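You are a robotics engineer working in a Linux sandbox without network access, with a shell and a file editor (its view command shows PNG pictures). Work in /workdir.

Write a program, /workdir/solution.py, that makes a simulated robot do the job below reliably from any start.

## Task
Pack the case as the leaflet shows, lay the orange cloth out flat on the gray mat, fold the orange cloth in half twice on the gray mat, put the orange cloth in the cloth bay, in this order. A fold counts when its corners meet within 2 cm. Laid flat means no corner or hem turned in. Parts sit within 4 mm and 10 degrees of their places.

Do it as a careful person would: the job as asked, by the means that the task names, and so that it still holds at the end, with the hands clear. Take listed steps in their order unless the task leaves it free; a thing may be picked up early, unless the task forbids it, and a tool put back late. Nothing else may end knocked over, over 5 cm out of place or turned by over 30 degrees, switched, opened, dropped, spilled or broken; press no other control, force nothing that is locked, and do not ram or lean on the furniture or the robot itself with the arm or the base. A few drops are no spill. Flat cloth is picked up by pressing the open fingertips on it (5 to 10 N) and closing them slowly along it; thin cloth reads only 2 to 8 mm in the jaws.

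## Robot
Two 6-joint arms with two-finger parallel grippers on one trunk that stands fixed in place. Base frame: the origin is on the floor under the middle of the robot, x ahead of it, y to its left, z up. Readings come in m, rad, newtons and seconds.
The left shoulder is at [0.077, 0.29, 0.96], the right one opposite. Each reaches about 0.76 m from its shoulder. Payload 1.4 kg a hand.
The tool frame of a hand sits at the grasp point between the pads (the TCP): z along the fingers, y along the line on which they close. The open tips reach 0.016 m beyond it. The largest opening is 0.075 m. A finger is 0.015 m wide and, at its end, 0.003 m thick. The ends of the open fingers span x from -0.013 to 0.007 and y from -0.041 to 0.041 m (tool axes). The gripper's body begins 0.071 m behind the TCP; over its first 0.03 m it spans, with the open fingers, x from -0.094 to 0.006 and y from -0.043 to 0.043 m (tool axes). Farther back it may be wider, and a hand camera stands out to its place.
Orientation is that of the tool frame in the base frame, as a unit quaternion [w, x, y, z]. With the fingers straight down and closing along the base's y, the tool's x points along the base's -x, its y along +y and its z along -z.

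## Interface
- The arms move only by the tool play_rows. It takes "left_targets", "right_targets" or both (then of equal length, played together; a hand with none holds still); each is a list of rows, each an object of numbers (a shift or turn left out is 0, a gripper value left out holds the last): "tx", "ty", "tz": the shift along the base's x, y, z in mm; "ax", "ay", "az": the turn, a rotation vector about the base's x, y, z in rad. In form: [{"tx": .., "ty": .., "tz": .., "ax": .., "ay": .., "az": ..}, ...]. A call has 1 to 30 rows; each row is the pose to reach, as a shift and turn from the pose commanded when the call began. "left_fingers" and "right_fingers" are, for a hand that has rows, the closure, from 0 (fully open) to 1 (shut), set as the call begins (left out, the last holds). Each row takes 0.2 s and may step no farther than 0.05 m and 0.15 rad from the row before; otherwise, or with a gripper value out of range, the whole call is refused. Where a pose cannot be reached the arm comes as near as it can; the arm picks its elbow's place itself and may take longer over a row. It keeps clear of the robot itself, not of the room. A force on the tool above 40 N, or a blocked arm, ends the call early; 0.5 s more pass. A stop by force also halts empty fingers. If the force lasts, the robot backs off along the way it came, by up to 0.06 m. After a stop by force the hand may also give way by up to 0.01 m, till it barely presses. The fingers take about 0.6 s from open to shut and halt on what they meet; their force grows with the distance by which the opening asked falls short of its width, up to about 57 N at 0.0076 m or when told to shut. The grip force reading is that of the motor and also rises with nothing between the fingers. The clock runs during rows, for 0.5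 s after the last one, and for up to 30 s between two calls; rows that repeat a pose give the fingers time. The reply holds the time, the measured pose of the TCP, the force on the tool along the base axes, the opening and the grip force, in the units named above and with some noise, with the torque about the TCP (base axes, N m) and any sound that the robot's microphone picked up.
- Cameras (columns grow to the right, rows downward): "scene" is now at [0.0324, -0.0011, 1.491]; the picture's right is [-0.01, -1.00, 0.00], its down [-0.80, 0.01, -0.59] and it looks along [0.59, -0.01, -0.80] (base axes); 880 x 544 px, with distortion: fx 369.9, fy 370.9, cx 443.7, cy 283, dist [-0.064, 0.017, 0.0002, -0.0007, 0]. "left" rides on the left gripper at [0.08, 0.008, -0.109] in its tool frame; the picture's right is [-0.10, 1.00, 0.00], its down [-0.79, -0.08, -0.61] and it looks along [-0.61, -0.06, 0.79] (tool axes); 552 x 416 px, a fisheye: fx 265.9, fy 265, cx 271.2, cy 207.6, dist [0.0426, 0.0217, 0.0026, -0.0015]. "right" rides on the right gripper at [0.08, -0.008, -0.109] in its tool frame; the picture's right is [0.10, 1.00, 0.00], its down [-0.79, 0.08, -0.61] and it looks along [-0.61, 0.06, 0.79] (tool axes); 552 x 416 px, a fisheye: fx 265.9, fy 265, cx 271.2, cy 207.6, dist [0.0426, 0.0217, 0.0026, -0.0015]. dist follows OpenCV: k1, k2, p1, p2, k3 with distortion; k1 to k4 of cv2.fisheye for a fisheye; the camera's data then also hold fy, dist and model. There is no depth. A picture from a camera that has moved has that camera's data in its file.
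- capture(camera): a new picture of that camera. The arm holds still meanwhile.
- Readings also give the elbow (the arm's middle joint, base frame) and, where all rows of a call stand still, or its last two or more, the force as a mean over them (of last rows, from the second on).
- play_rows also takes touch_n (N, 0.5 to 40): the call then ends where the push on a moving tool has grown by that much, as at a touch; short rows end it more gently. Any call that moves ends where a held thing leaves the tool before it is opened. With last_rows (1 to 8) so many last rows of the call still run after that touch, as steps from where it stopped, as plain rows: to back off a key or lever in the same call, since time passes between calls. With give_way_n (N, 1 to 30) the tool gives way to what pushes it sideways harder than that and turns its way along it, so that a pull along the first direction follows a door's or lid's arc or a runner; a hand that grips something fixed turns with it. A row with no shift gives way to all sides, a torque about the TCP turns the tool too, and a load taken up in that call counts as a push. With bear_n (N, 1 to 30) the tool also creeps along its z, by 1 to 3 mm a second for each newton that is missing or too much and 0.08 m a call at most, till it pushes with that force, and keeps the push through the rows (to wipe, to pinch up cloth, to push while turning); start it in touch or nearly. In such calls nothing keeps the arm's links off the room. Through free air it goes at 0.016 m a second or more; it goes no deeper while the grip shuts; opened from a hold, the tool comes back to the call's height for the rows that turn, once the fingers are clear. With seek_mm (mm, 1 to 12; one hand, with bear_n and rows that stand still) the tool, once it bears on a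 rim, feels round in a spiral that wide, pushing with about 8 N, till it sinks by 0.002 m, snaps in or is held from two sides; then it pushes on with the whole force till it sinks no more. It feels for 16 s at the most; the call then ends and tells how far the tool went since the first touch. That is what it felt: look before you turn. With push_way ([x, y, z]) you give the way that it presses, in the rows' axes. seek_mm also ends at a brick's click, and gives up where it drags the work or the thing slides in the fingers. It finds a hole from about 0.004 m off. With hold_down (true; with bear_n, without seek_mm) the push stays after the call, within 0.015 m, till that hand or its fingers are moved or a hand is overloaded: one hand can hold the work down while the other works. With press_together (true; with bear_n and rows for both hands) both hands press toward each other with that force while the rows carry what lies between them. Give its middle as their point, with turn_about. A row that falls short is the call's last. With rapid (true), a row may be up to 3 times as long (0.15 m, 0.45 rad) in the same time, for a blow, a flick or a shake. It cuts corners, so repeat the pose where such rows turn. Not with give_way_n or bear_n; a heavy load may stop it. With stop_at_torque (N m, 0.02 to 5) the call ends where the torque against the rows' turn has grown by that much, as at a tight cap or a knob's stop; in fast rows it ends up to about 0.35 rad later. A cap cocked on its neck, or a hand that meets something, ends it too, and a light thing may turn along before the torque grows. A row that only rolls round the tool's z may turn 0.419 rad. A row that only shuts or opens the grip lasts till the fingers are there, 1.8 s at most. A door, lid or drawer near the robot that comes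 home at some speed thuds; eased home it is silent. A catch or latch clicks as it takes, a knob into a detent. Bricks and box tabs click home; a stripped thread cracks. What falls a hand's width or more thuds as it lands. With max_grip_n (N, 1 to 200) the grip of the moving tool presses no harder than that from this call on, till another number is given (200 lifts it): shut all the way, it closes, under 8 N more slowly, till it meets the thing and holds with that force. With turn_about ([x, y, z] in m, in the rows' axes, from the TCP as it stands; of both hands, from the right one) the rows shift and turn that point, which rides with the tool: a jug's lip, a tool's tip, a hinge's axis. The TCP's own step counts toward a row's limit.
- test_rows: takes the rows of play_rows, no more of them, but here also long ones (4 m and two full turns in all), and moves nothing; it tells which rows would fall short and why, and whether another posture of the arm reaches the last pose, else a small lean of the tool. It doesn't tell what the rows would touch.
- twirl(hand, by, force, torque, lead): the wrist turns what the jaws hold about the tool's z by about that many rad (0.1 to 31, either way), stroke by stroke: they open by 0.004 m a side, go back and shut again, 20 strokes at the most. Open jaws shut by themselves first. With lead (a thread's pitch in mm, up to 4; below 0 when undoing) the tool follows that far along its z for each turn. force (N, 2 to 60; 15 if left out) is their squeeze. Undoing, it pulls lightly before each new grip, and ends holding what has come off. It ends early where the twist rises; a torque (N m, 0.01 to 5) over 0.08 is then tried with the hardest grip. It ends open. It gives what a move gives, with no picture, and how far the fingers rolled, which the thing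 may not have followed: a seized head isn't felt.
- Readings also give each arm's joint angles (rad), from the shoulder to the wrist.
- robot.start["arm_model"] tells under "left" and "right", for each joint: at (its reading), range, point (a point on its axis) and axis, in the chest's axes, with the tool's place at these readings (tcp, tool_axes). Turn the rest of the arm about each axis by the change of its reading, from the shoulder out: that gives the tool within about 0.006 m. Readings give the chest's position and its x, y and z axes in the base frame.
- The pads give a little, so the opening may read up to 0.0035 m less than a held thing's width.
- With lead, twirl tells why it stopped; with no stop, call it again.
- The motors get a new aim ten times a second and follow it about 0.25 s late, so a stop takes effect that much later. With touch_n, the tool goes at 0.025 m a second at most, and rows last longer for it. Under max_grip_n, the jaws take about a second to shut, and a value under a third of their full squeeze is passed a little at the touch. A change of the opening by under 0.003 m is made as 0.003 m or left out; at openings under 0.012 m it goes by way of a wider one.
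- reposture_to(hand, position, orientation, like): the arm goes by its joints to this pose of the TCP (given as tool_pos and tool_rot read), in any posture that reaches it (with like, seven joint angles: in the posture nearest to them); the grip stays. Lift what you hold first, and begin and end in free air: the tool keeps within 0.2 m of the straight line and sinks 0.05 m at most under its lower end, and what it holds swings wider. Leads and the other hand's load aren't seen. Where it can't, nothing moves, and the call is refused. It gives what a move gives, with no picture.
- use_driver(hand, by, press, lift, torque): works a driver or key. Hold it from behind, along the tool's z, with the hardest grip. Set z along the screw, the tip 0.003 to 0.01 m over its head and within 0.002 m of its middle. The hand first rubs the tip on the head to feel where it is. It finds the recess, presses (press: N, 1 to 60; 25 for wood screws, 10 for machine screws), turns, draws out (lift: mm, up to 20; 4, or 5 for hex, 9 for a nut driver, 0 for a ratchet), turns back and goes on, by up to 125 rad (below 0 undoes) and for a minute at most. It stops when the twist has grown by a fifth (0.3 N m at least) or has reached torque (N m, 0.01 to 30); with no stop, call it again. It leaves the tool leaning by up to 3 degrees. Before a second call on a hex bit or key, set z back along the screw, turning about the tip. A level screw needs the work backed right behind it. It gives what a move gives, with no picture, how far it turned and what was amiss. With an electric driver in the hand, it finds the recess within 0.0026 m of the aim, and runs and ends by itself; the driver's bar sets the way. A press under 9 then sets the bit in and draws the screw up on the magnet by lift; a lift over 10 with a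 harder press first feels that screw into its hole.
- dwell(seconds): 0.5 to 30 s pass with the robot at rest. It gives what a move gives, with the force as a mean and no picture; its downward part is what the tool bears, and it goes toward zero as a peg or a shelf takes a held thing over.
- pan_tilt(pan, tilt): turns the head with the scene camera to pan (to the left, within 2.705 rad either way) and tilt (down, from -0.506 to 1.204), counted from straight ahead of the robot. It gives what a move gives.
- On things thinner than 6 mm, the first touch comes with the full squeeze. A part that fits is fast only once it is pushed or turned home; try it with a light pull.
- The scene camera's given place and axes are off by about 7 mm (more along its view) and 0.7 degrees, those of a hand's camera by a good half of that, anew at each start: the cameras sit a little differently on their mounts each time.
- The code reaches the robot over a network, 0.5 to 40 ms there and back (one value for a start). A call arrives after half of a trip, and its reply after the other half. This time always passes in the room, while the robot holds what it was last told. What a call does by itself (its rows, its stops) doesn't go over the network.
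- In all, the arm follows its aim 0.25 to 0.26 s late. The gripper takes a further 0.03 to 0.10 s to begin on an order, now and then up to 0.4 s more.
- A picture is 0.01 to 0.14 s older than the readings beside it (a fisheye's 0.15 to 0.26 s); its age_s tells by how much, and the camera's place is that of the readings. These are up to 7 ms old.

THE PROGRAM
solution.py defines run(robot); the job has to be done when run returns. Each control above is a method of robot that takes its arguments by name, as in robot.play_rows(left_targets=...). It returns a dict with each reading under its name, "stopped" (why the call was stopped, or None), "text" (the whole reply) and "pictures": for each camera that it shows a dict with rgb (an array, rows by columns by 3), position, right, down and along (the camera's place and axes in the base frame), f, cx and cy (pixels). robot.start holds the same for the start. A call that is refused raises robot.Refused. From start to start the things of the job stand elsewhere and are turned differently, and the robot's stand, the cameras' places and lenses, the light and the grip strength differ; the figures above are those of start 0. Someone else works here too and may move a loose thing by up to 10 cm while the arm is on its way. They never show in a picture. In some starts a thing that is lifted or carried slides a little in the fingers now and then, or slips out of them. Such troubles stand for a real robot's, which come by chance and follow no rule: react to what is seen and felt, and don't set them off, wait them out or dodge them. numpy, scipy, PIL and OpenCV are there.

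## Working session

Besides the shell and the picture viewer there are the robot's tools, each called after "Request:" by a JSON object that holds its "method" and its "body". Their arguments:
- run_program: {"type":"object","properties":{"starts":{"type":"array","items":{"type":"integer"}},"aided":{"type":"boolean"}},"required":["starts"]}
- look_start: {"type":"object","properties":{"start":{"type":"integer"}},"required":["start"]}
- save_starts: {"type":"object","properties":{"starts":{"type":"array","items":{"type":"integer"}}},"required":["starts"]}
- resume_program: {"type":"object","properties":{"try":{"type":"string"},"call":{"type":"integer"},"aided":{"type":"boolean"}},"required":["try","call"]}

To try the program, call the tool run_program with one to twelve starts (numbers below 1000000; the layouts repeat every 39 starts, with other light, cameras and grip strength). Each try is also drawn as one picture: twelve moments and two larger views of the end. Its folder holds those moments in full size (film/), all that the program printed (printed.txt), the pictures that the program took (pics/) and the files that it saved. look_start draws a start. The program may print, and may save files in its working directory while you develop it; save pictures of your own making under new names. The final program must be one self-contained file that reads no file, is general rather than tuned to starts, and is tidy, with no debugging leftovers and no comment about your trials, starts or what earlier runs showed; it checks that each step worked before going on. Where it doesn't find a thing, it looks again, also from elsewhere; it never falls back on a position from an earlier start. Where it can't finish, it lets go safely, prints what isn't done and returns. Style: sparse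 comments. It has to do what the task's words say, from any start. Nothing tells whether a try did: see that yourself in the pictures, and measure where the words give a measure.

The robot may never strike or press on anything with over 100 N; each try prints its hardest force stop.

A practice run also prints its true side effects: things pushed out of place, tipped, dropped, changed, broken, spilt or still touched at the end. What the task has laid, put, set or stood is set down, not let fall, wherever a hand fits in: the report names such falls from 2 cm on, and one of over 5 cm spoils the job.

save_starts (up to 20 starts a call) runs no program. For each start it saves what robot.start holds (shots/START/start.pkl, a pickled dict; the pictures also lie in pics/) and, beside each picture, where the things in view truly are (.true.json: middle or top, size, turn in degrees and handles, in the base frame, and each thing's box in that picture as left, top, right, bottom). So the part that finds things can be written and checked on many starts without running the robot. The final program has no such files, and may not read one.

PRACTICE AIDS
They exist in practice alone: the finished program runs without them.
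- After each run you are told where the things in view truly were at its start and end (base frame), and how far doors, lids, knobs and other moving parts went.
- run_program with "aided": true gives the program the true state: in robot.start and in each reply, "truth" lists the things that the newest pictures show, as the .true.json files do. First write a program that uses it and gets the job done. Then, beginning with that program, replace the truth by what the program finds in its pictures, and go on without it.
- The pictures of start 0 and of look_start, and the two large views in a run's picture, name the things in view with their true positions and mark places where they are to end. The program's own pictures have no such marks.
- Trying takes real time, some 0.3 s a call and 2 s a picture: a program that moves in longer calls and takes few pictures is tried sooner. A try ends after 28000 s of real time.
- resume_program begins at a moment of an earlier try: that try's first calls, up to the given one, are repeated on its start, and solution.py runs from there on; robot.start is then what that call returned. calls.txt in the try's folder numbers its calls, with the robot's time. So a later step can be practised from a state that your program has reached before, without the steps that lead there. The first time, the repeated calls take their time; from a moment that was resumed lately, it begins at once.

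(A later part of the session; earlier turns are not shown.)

```bash
cd /workdir; ls; wc -l src/*.py; cat /tmp/x.py; cat mk.sh
```

```text
__pycache__
caps.py
dev.py
devtail.py
ed.py
fl.sh
last.sh
mk.sh
ol.py
osheet.py
pics
py.sh
rsheet.py
runs
sheet.py
shots
solution.py
src
start0
sv.sh
truth.py
v
   247 src/a_geom.py
   268 src/b_edges.py
   421 src/c_arm.py
   131 src/d_parts.py
   168 src/e_find.py
   157 src/f_plan.py
   387 src/g_pack.py
   171 src/h_pinch.py
   111 src/i_outline.py
   183 src/j_cloth.py
   169 src/k_spread.py
   180 src/l_fold.py
  2593 total
PICS=('arrived','swept','let go')
def packed_bodies(rig):
    P=Packer(rig); return [p.body(P.goal(p))[::3] for p in P.parts]
def experiment(robot):
    rig=quick(robot); ClothJob(rig,packed_bodies(rig)).do(); log('DONE')
#!/bin/bash
cat /workdir/src/[a-y]_*.py /workdir/devtail.py $1 > /workdir/solution.py; python3 -m py_compile /workdir/solution.py; date
```

```bash
cd /workdir; cat src/l_fold.py
```

```text
STEPS = 40
LAYING = ((0, 1.2), (0, 1.04), (0.1, 0.93), (0.29, 0.7), (0.5, 0.45), (0.73, 0.2), (0.88, 0.06), (0.95, 0.025), (1, 0))


def is_folded(outline, sides):
    """Whether the outline has these sides; layers whose corners miss each other by 2 cm make one of them 1 cm longer."""
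    quad = outline.quad()
    return bool(quad and np.all(np.abs(sides_of(quad) - sides + 0.002) < 0.011)
                and abs(outline.area / (sides[0] * sides[1]) - 1) < 0.09)


class Folder:
    """Folds the flat cloth twice and puts it in its bay. A quad's corners count from the near right one."""

    def __init__(self, hands):
        self.hands, self.rig, self.room = hands, hands.rig, hands.room
        self.bay = apply(hands.site.poses["case"], vec(*BAY, BAY_Z))

    def halving(self, quad):
        """Both hands take the far hem to the near one."""
        near_right, far_right, far_left, near_left = (corner.point for corner in quad)
        routes, closings, slides = {}, {}, {}
        for arm, far, near, far_way, near_way in ((self.rig.left, far_left, near_left, far_right, near_right),
                                                  (self.rig.right, far_right, near_right, far_left, near_left)):
            into = unit(near - far)
            routes[arm] = curve(far + 0.007 * into + 0.014 * unit(far_way - far),
                                near - 0.024 * into + 0.014 * unit(near_way - near) + 0.009 * UP, 0.1, TURNING)
            closings[arm], slides[arm] = heading_of(into), 0.033 * into
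        return Handling(self.room, routes, closings, slides=slides, slack=0.3, heeled=True)

    def creep(self, fold):
        """How far the near hem has crept ahead at each hand since the cloth lay flat."""
        ends, before = [route[-1] for route in fold.routes.values()], self.hands.outline
        ys = np.linspace(ends[0][1], ends[1][1], 48)[6:-6]
        moved = Outline(self.rig.scene(), self.hands.site).near_edge(ys) - before.near_edge(ys)
        true_cloth(self.rig, 'creep')  # DEV
        log('   creep', (moved * 1000).round())  # DEV
        seen = np.abs(moved) < 0.03
        if seen.sum() < 12:
            return {}
        slope, offset, *_ = stats.theilslopes(moved[seen], ys[seen], method="joint")
        log('   creep', [round((offset + slope * end[1]) * 1000) for end in ends])  # DEV
        return {arm: vec(np.clip(offset + slope * end[1], -0.02, 0.02), 0, 0) for arm, end in zip(fold.arms, ends)}

    def halve(self, fold):
        hands = self.hands
        hands.pinch(fold)
        hands.carry(fold, 1, fold.count - 2, 0.03)
        fold.shift(self.creep(fold))
        hands.carry(fold, fold.count - 1, step=0.02)
        peek(hands, 'arrived')  # DEV
        hands.sweep(fold, 2.5)
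        hands.slide(fold, -1, {arm: vec(0, 0.004 * arm.side, 0) for arm in fold.arms}, 2.5)
        hands.withdraw(fold)

    @staticmethod
    def across(quad, share):
        """Points of the right and the left side, a share of the way from the far side to the near one."""
        near_right, far_right, far_left, near_left = (corner.point for corner in quad)
        return far_right + share * (near_right - far_right), far_left + share * (near_left - far_left)

    def quartering(self, quad):
        """One hand takes both layers of the right side to the left one."""
        right, left = self.across(quad, 0.57)
        into = unit(left - right)
        route = curve(right + (JAWS - 0.004) * into, left - 0.032 * into + 0.012 * UP, 0.095, TURNING)
        return min((Handling(self.room, {arm: route}, {arm: heading_of(into)}, slides={arm: 0.041 * into + 0.002 * UP},
                             slack=0.15, heeled=True) for arm in self.hands.arms), key=lambda handling: handling.cost), into

    def quarter(self, quad):
        hands, (fold, into) = self.hands, self.quartering(quad)
        hands.plough(fold, into, 0.04)
        hands.carry(fold, step=0.02)
        peek(hands, 'arrived')  # DEV
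        hands.sweep(fold, 2.5)
        hands.withdraw(fold)

    def patting(self, corner):
        aside = 0.02 * np.cross(corner.inward, UP)
        route = corner.point + 0.004 * UP + np.array([0.04 * corner.inward + aside, 0.04 * corner.inward - aside,
                                                      0.022 * corner.inward])
        return min((Handling(self.room, {arm: route}, {arm: heading_of(corner.inward)}, opening=0.022, slack=0.5, rolls=(0,))
                    for arm in self.hands.arms), key=lambda handling: handling.cost)

    def pat(self, corner):
        """Presses the springy corners of the layers together."""
        hands, pat = self.hands, self.patting(corner)
        hands.press(pat, 5.0)
        for k in range(1, pat.count):
            self.rig.play(self.rig.lines({arm: [pat.pose(arm, k - 1, 0.028 * UP), pat.pose(arm, k, 0.028 * UP), pat.pose(arm, k, 0.005 * UP)]
                                          for arm in pat.arms}, 0.02), free=False)
            hands.bear(pat, k, [({}, 0.0), ({}, 5.0), ({}, 5.0)])
        hands.withdraw(pat)

    def stowing(self, quad):
        """The right hand lifts the stack by its last crease and lays it, trailing, in the bay."""
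        arm = self.rig.right
        right, left = self.across(quad, 0.6)
        into = unit(left - right)
        grip, start, end = right + 0.035 * into, self.bay + (-0.012, 0.074, 0.003), self.bay + (-0.012, -0.038, 0.006)
        high = vec(start[0], (grip[1] + start[1]) / 2 + 0.04, start[2] + 0.15)
        route = np.vstack([curve(grip, grip + 0.015 * into, 0.145, ((0, 0), (0, 0.15), (0.6, 0.5), (1, 1))), high,
                           curve(start, end, 0.113, LAYING)])
        turns = np.clip((np.arange(len(route)) - 2) / 3, 0, 1) * wrap(np.pi / 2 - heading_of(into))
        return Handling(self.room, {arm: route}, {arm: heading_of(into)}, {arm: turns}, opening=0.04, slack=0.15), into

    def stow(self, quad):
        hands, (stow, into) = self.hands, self.stowing(quad)
        hands.plough(stow, into, 0.02)
        hands.carry(stow, step=0.02)
        peek(hands, 'arrived')  # DEV
        hands.open_out(stow, -1, {self.rig.right: vec(0, -1, 0)})
        hands.withdraw(stow)

    def stowed(self):
        """Whether the folded cloth lies inside its bay."""
        self.rig.park([self.rig.right])
        self.rig.face(self.bay)
        outline = Outline(self.rig.scene(), self.hands.site, BAY_Z + 0.004)
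        true_cloth(self.rig, 'bay')  # DEV
        if outline.area < 0.2 * SIDE ** 2:
            return False
        own = apply(inverse(self.hands.site.poses["case"]), outline.rim)[:, :2] - BAY
        log('in bay', outline.area / SIDE ** 2, own.min(0), own.max(0), sides_of(q) if (q := outline.quad()) else '')  # DEV
        return bool(np.all(np.abs(own) < BAY_HALF + 0.004))


class ClothJob:
    """Takes the cloth from a heap to its bay; each step is chosen by how the cloth is seen to lie."""

    def __init__(self, rig, bodies):
        self.hands = Hands(rig, bodies)
        self.spreader, self.folder = Spreader(self.hands), Folder(self.hands)
        self.folds, self.patted = 0, False

    def step(self):
        """Tells whether the cloth is stowed."""
        outline = self.hands.survey()
        quad = outline.quad()
        if self.folds == 2 and is_folded(outline, SIDE * vec(0.5, 0.5, 0.5, 0.5)):
            if self.patted:
                checkpoint('patted', self.hands.rig)  # DEV
                self.folder.stow(quad)
                return self.folder.stowed()
            checkpoint('f2', self.hands.rig)  # DEV
            self.patted = True
            self.folder.pat(quad[3])
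        elif self.folds >= 1 and is_folded(outline, SIDE * vec(0.5, 1, 0.5, 1)):
            checkpoint('f1', self.hands.rig)  # DEV
            self.folds, self.patted = 2, False
            self.folder.quarter(quad)
        else:
            if self.folds: log('BADFOLD', self.folds); DEVSTOP()  # DEV
            self.folds = 0
            ready = is_flat(outline) and (fold := self.folder.halving(quad)).feasible
            if self.spreader.smooth(outline, not ready):
                return False
            if ready:
                checkpoint('flat', self.hands.rig)  # DEV
                self.folds = 1
                self.folder.halve(fold)
            else:
                self.spreader.rearrange(outline)
        return False

    def do(self):
        hands = self.hands
        hands.stand_by(hands.arms)
        for _ in range(STEPS):
            try:
                hands.rig.face(hands.mat - (0, 0.06, 0))
                if self.step():
                    return
            except (Setback, Unfinished) as setback:
                log('SETBACK', setback)  # DEV
                print("Trying again:", setback)
                hands.clear()
        raise Unfinished("the cloth is not folded and stowed")
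```

```bash
cd /workdir; cat src/j_cloth.py; cat src/h_pinch.py
```

```text
SIDE, FROM_HEM, FROM_SIDE, EMPTY, FRICTION = 0.265, 0.023, 0.012, 0.0006, 0.9


def curve(start, end, height, shape):
    """Points from the start to the end, by rows of the share of the way and the share of the height."""
    runs, heights = np.array(shape, float).T
    return start + np.outer(runs, end - start) + np.outer(heights * height, UP)


RISING = ((0, 0), (0, 0.12), (0.1, 0.4), (0.3, 0.7), (0.6, 0.95), (1, 1))
TRAILING = ((0, 1), (0, 0.91), (0.17, 0.82), (0.35, 0.71), (0.57, 0.53), (0.8, 0.32), (1.07, 0.11), (1.06, 0.08), (1, 0))
TURNING = ((0, 0), (0.08, 0.25), (0.24, 0.62), (0.42, 0.94), (0.58, 1), (0.74, 0.72), (0.9, 0.3), (1, 0))


class Grip:
    """Where to pinch a corner so that the ridge in the fingers runs along its hem to the next corner, or the last."""

    def __init__(self, corner, onward):
        self.along = unit(corner.inward + (1 if onward else -1) * np.cross(corner.inward, UP))
        self.into = unit(corner.inward - (1 if onward else -1) * np.cross(corner.inward, UP))
        self.point = corner.point + FROM_HEM * self.into + FROM_SIDE * self.along


class Hands:
    """Both hands' ways with the cloth."""

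    def __init__(self, rig, bodies):
        guard = np.mgrid[0.176:0.177, -0.44:0.441:0.011, TABLE_Z:0.87:0.012].reshape(3, -1).T
        self.rig, self.site, self.room = rig, rig.site, Room(rig.site, [guard, *bodies])
        self.arms = (rig.left, rig.right)
        self.mat = rig.site.poses["mat"][:3, 3] + TABLE_Z * UP
        self.outline, self.wary = None, True

    def stand_by(self, arms):
        """Sends the hands to the sides of the mat, where their cameras look at it."""
        grid = np.array(list(itertools.product((-0.9, -0.6, -0.3, 0, 0.3, 0.6, 0.9), (-0.3, -0.15, 0, 0.2), ROLLS)))
        cost = np.sum(((grid - (0, -0.3, 0)) / (0.6, 0.25, 0.7)) ** 2, 1)
        posts = [Stances(arm, vec(min(self.mat[0], 0.38), self.mat[1] + 0.02 + 0.32 * arm.side, 1.01),
                         grid - (arm.side * np.pi / 2, 0, 0), cost) for arm in arms]
        if goals := {post.arm: post.T[0] for post in posts if norm(post.arm.at - post.T[0, :3, 3]) > 0.03}:
            self.rig.go(goals, OPEN)

    def survey(self):
        self.outline = Outline(self.rig.scene(), self.site)
        self.truth = true_cloth(self.rig)  # DEV
        log('area %.3f' % (self.outline.area / SIDE ** 2), ' '.join('%s(%d,%d a%d f%.1f)' % ('x' if self.truth is None or self.truth[0] is None or (d := np.linalg.norm((self.truth[0] - c.point)[:, :2], axis=1)).min() > 0.01 else d.argmin(), *(c.point - self.mat)[:2] * 1000, np.degrees(c.angle), c.flaw) for c in self.outline.corners), (sides_of(q) * 1000).astype(int) if (q := self.outline.quad()) else '')  # DEV
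        return self.outline

    def look_from_the_sides(self):
        self.stand_by(self.arms)
        self.outline.compare([Outline(self.rig.look(arm), self.site) for arm in self.arms])
        log('parallax', [int(c.parallax * 1000) for c in self.outline.corners])  # DEV

    @staticmethod
    def check(stopped):
        if stopped:
            raise Setback(stopped)

    def bear(self, handling, k, steps, opening=None):
        """Presses down near one of the points, by steps of a shift for each hand and a force."""
        self.rig.play({arm: [pressing(arm, handling.pose(arm, k, shifts.get(arm, 0) - 0.002 * UP), -newtons * UP)
                             for shifts, newtons in steps] for arm in handling.arms}, opening, free=False)

    def glide(self, routes, newtons):
        """Slides the pressing fingers through their poses, pushing ahead by what friction holds them back."""
        counts, paths = np.max([self.rig.counts(poses, 0.009) for poses in routes.values()], 0), {}
        for arm, poses in routes.items():
            rows = [(nudged(T, share * gap(T, on)), unit(gap(T, on)[:3])) for T, on, count in zip(poses, poses[1:], counts)
                    for share in np.arange(1, count + 1) / count]
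            paths[arm] = [pressing(arm, shifted(T, -0.002 * UP), newtons * (FRICTION * way - UP))
                          for T, way in rows + [rows[-1], rows[-1], (poses[-1], 0.0)]]
        self.rig.play(paths, free=False)
        for a, poses in routes.items(): log('  slid', a.name, (gap(poses[0], a.T)[:3] * 1000).round(), (gap(poses[0], poses[-1])[:3] * 1000).round(), a.force)  # DEV

    def slide(self, handling, k, shifts, newtons=3.0):
        self.glide({arm: [handling.pose(arm, k), handling.pose(arm, k, shift)] for arm, shift in shifts.items()}, newtons)
        handling.shift(shifts)

    def press(self, handling, newtons):
        """Comes down on the first points, unless the cloth no longer lies there as it was seen."""
        rig, arms = self.rig, handling.arms
        self.check(not handling.feasible and "the cloth is out of reach")
        log('press', [(a.name, ((handling.routes[a][0] - self.mat) * 1000).astype(int)[:2].tolist(), handling.angles[a][0].round(2).tolist(), handling.angles[a][-1].round(2).tolist()) for a in arms], 'cost', handling.cost)  # DEV
        if idle := [arm for arm in self.arms if arm not in arms and arm.at[0] > 0.15]:
            rig.park(idle)
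        self.check(rig.go(handling.above(self.room, 0, 0.17, 0.06), handling.opening))
        self.check(rig.play(rig.lines({arm: [T] for arm, T in handling.above(self.room, 0, 0.09).items()}, 0.03, 1)))
        change = max(self.outline.mismatch(rig.look(arm), handling.routes[arm][0], 0.05) for arm in arms)
        log('  change', change)  # DEV
        self.wary = not self.wary or change < 0.3
        self.check(not self.wary and "the cloth was moved")
        self.check(rig.play(rig.lines({arm: [handling.pose(arm, 0, height * UP) for height in (0.03, 0.012, 0.005)]
                                       for arm in arms}, 0.03, 1)))
        self.bear(handling, 0, [({}, newtons * share) for share in (0, 0.5, 1, 1)])
        for a in arms: log('  pressed', a.name, 'miss', (gap(handling.pose(a, 0), a.T) * 1000).round(1)[:3], 'F', a.force)  # DEV
        peek(self, 'pressed', arms)  # DEV

    def pinch(self, handling):
        """Takes up a ridge of the top layer."""
        self.press(handling, 7.0)
        self.bear(handling, 0, [({}, 7.0)], 0.0)
        self.test_grip(handling, {})

    def plough(self, handling, inward, dip):
        """Takes up all the layers at a side: the outer finger, set lower, closes on the inner one at the first point."""
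        (arm,), steps = handling.arms, int(np.ceil(handling.opening / 0.0111))
        self.check(not handling.feasible and "the cloth is out of reach")
        handling.angles[arm][0, 2] += dip * lowering(handling.angles[arm][0, 0], -inward)
        handling.shift({arm: -handling.opening / 2 * inward})
        self.press(handling, 7.0)
        for share in np.arange(1, steps + 1) / steps:
            self.bear(handling, 0, [({arm: share * handling.opening / 2 * inward}, 7.0)], handling.opening * (1 - share))
        handling.shift({arm: handling.opening / 2 * inward})
        self.test_grip(handling, {arm: -inward})

    def test_grip(self, handling, outward):
        self.rig.play(self.rig.lines(handling.poses([0], 0.001 * UP), rest=1), free=False)
        for a in handling.arms: log('  shut', a.name, a.width, a.squeeze)  # DEV
        peek(self, 'shut', handling.arms)  # DEV
        if any(arm.width < EMPTY for arm in handling.arms):
            self.open_out(handling, 0, outward)
            self.withdraw(handling, 0)
            raise Setback("the cloth was not pinched")

    def carry(self, handling, first=1, last=None, step=0.025):
        """Follows the routes; after a stop, from the next point on."""
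        last = handling.count - 1 if last is None else last
        self.check(not handling.feasible and "the way is out of reach")
        for _ in range(3):
            stopped = self.rig.play(self.rig.lines(handling.poses(range(first, last + 1)), step, 1))
            for a in handling.arms: log('  carried', a.name, a.width, a.squeeze, 'miss', (gap(handling.pose(a, last), a.T) * 1000).round(1)[:3], 'F', a.force)  # DEV
            if not stopped:
                return
            nearest = np.argmin(sum(np.linalg.norm(route - arm.at, axis=1) for arm, route in handling.routes.items()))
            first = int(np.clip(nearest + 1, first, last))
        raise Setback(stopped)

    def land(self, handling, k, newtons):
        """Presses down on what lies under one of the points."""
        handling.shift({arm: (self.site.floor(route[k]) + arm.width / 2 * abs(np.sin(handling.angles[arm][k, 2]))
                              - route[k][2]) * UP for arm, route in handling.routes.items()})
        self.bear(handling, k, [({}, 0), ({}, newtons)])

    def open_out(self, handling, k, outward, newtons=3.0):
        """Bears down and opens so that the outer fingers alone move, which draws the ridges flat."""
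        self.land(handling, k, newtons)
        shifts = {arm: way * handling.opening / 2 for arm, way in outward.items()}
        for share in (0.5, 1):
            self.bear(handling, k, [({arm: shift * share for arm, shift in shifts.items()}, newtons)], handling.opening * share)
        handling.shift(shifts)
        peek(self, 'opened', handling.arms)  # DEV

    def sweep(self, handling, newtons):
        """Lets go of a hem that was turned over, strokes out the flap that the fingers held, and presses it flat."""
        self.rig.hold(handling.arms, JAWS)
        peek(self, 'let go', handling.arms)  # DEV
        handling.shift(handling.slides)
        self.carry(handling, handling.count - 1, step=0.01)
        peek(self, 'swept', handling.arms)  # DEV
        self.land(handling, -1, newtons)

    def withdraw(self, handling, k=-1):
        rig, arms = self.rig, handling.arms
        near, far = handling.above(self.room, k, 0.09), handling.above(self.room, k, 0.17, 0.06)
        rig.play(rig.lines({arm: [handling.pose(arm, k, 0.03 * UP), near[arm], far[arm]] for arm in arms}))
        self.stand_by(arms)

    def clear(self):
        """From wherever they stand, the hands set down what they hold and go back."""
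        rig = self.rig
        if holding := [arm for arm in self.arms if EMPTY < arm.width < 0.009]:
            with contextlib.suppress(Unfinished):
                rig.play(rig.lines({arm: [shifted(arm.T, min(self.site.floor(arm.at) + 0.035 - arm.at[2], 0) * UP)]
                                    for arm in holding}))
            rig.hold(holding, JAWS)
        for arm in self.arms:
            for height in (0.03, 0.06, 0.06):
                with contextlib.suppress(Unfinished):
                    if arm.at[2] < 0.9:
                        rig.move(arm, [shifted(arm.T, height * (UP + 0.3 * unit((arm.base - arm.at) * (arm.at[0] > 0.3))))])
        self.stand_by(self.arms)


NIB, JAWS = vec(0.0, 0.0, 0.014), 0.03
STIFFNESS = vec(75, 75, 75, 15, 15, 15)
# The hand as balls (tool x, y, z, radius), and the arm's as shares of its links (link, share, radius).
HAND_BALLS = np.array([(x, y, -0.085, 0.026) for x in (-0.076, -0.044, -0.012) for y in (-0.032, 0.0, 0.032)]
                      + [(-0.044, 0, -0.135, 0.04), (-0.03, 0, -0.045, 0.038), (-0.008, 0, -0.008, 0.022),
                         (0.045, 0, -0.118, 0.01), (0.086, 0, -0.116, 0.016)])
ARM_BALLS = ((0, 0.3, 0.055), (0, 0.65, 0.055), (1, 0.0, 0.055), (1, 0.35, 0.045), (1, 0.7, 0.045), (2, 0.0, 0.05),
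             (2, 1.0, 0.053))
RADII = np.r_[HAND_BALLS[:, 3], [ball[2] for ball in ARM_BALLS]].astype(np.float32)
LEANS, ROLLS = (-0.3, -0.15, 0.0, 0.15, 0.3, 0.45, 0.6, 0.72), (-0.5, -0.25, 0.0, 0.25, 0.5)


def heading_of(way):
    return float(np.arctan2(way[1], way[0]))


def towards(angle):
    return vec(np.cos(angle), np.sin(angle), 0.0)


def nib_poses(point, angles):
    """For rows of yaw, lean and roll: the tool's poses that have the lowest edge of the shut fingertips at the point."""
    R = Rotation.from_euler("ZYX", np.reshape(angles, (-1, 3)) * (1, -1, -1)).as_matrix() @ DOWN
    T = np.tile(np.eye(4), (len(R), 1, 1))
    T[:, :3, :3] = R
    T[:, :3, 3] = point - R @ NIB - (R[:, 2] @ (FINGER_FACE[:2] - NIB).T).min(1)[:, None] * UP
    return T


def lowering(yaw, way):
    """The sign of the roll that lowers the finger on this side."""
    return np.sign(towards(yaw + np.pi / 2) @ way)


def balls_of(arm, T):
    """The middles of the balls that stand for the arm, for each of the tool's poses."""
    joints = arm.chain.postures(T)[2]
    links = [joints[:, k] * (1 - share) + joints[:, k + 1] * share for k, share, _ in ARM_BALLS]
    hand = HAND_BALLS[:, :3] @ T[:, :3, :3].transpose(0, 2, 1) + T[:, None, :3, 3]
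    return np.concatenate([hand, np.stack(links, 1)], 1).astype(np.float32)


def arms_apart(first, second):
    """The least gap between two arms, for each pose of the one with each of the other."""
    a, b = first.reshape(-1, 3) - first[0, 0], second.reshape(-1, 3) - first[0, 0]
    distance = np.sqrt(np.maximum(dot(a, a)[:, None] + dot(b, b) - 2 * a @ b.T, 0))
    return (distance.reshape(len(first), len(RADII), len(second), -1) - RADII[:, None, None] - RADII).min((1, 3))


class Stances:
    """The ways in which a hand can have its tips at a point and slide on: rows of yaw, lean and roll, each with a cost."""

    def __init__(self, arm, point, angles, cost, slide=None):
        self.arm, self.point, self.slides = arm, point, [np.zeros(3)] + ([] if slide is None else [slide])
        margin = np.min([self._margins(nib_poses(point + slide, angles)) for slide in self.slides], 0)
        cost = cost + 0.4 * (np.maximum(0.3 - margin, 0) / 0.25) ** 2
        keep = np.flatnonzero(margin > 0.07)
        keep = keep[np.argsort(cost[keep])][:120]
        self.angles, self.T, self.cost = angles[keep], nib_poses(point, angles)[keep], cost[keep]

    def _margins(self, T):
        q, bend, _ = self.arm.chain.postures(T)
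        q, limits = q - self.arm.errors[:6], self.arm.chain.limits
        return np.minimum(np.minimum(q - limits[:, 0], limits[:, 1] - q).min(1), bend - 0.34)

    def sound(self, k, room, opening, rise):
        near, poses = room.around(self.point, 0.3), [shifted(self.T[k], slide) for slide in self.slides]
        return (all(room.clearance(T, opening, near)[0] > 0.009 and room.over_case(T, opening) and self.arm.ease(T) > 0
                    for T in poses) and (not rise or self.arm.ease(shifted(poses[-1], rise * UP)) > -0.03))


def best_stances(choices, room, opening, rise=0.0):
    """The cheapest stance of each hand that keeps it clear of the room and the other arm, and the cost of them."""
    if not all(len(choice.cost) for choice in choices):
        return None, np.inf
    total = choices[0].cost[:, None] + (choices[1].cost if len(choices) > 1 else 0.0)
    if len(choices) > 1:
        apart = arms_apart(*(balls_of(choice.arm, choice.T) for choice in choices))
        total = np.where(apart > 0.02, total + (np.maximum(0.045 - apart, 0) / 0.02) ** 2, np.inf)
    while np.isfinite(total.min()):
        picks = np.unravel_index(np.argmin(total), total.shape)
        unsound = [n for n, choice in enumerate(choices) if not choice.sound(picks[n], room, opening, rise)]
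        if not unsound:
            return [choice.angles[k] for choice, k in zip(choices, picks)], float(total.min())
        for n in unsound:
            np.moveaxis(total, n, 0)[picks[n]] = np.inf
    return None, np.inf


class Handling:
    """How one or two hands pinch the cloth at the first of their points and carry it through the others.

    closings are the headings along which the fingers should close, turns how far the cloth has turned at each point;
    held gives the stances of hands that hold it already, slides how far they go on from the last point, and with
    heeled the finger that trails in this slide is the lower one."""

    def __init__(self, room, routes, closings=None, turns=None, held=None, slides=None, opening=JAWS, slack=0.45,
                 rolls=ROLLS, heeled=False):
        self.arms, self.opening, self.slides, self.cost = list(routes), opening, slides or {}, np.inf
        self.rolls, self.heeled = rolls, heeled
        self.routes = {arm: np.array(route) for arm, route in routes.items()}
        self.count = len(self.routes[self.arms[0]])
        self.turns = turns or {arm: np.zeros(self.count) for arm in self.arms}
        starts = [([held[arm] for arm in self.arms], 0.0)] if held else self._starts(room, closings, slack)
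        for first, cost in starts:
            angles, cost = self._follow(room, first, cost)
            if cost < self.cost:
                self.cost, self.angles = cost, {arm: np.array(angles)[:, n] for n, arm in enumerate(self.arms)}

    @property
    def feasible(self):
        return bool(np.isfinite(self.cost))

    def _starts(self, room, closings, slack):
        grid = np.array(list(itertools.product(np.linspace(-slack, slack, 7), LEANS, (0.0,))))
        cost = (grid[:, 0] / slack) ** 2 + (grid[:, 1] / 0.9) ** 2
        slides = self.slides if self.count == 1 else {}
        choices = [[Stances(arm, self.routes[arm][0], grid + (wrap(closings[arm] + turn), 0, 0), cost, slides.get(arm))
                    for turn in (-np.pi / 2, np.pi / 2)] for arm in self.arms]
        return sorted((best_stances(both, room, self.opening, 0.03) for both in itertools.product(*choices)),
                      key=lambda start: start[1])

    def _follow(self, room, first, total):
        angles = [first]
        for k in range(1, self.count):
            if total >= self.cost:
                return None, np.inf
            choices, last = [], k == self.count - 1
            for n, arm in enumerate(self.arms):
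                wanted, before = vec(first[n][0] + self.turns[arm][k], 0, 0), angles[-1][n]
                if last and self.heeled:
                    wanted[2] = 0.25 * lowering(wanted[0], -self.slides[arm])
                steps = np.r_[-0.8, -0.4, -0.2, 0, 0.2, 0.4, 0.8, wanted[0] - before[0] + vec(-0.3, -0.15, 0, 0.15, 0.3)]
                options = np.array(list(itertools.product(before[0] + steps[np.abs(steps) < 1.1], LEANS, self.rolls)))
                change = options - before - (self.turns[arm][k] - self.turns[arm][k - 1], 0, 0)
                cost = ((options - wanted) / ((0.25, 0.8, 0.1) if last else (0.8, 1.0, 0.7))) ** 2 + (change / 0.9) ** 2
                choices.append(Stances(arm, self.routes[arm][k], options, cost.sum(1), self.slides.get(arm) if last else None))
            picks, cost = best_stances(choices, room, self.opening if last else 0.0, 0.03 * last)
            angles.append(picks)
            total += cost * (1 if last else 1 / self.count)
        return angles, total

    def shift(self, shifts):
        for arm, shift in shifts.items():
            self.routes[arm] = self.routes[arm] + shift

    def pose(self, arm, k, shift=0.0):
        return nib_poses(self.routes[arm][k] + shift, self.angles[arm][k])[0]

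    def poses(self, keys, shift=0.0):
        return {arm: [self.pose(arm, k, shift) for k in keys] for arm in self.arms}

    def above(self, room, k, height, back=0.0):
        """Poses over one of the points, drawn back toward the shoulders, turned as little as may be from those there."""
        grid = np.array(list(itertools.product((-0.3, 0, 0.3), LEANS, ROLLS)))
        choices = []
        for arm in self.arms:
            options = grid + (self.angles[arm][k][0], 0, 0)
            way = (self.routes[arm][k] - arm.base) * (1, 1, 0)
            point = self.routes[arm][k] + height * UP - unit(way) * np.clip(norm(way) - 0.27, 0, back)
            choices.append(Stances(arm, point, options, np.sum((options - self.angles[arm][k]) ** 2, 1) / 0.2))
        picks = best_stances(choices, room, self.opening)[0] or [self.angles[arm][k] for arm in self.arms]
        return {choice.arm: nib_poses(choice.point, row)[0] for choice, row in zip(choices, picks)}


def pressing(arm, T, force):
    """Joint angles to command so that the tool at this pose pushes with that force."""
    q = arm.joints_for(T, arm.aimed)[0]
    return q + force @ arm.chain.forward(q)[1][:3] / STIFFNESS
```

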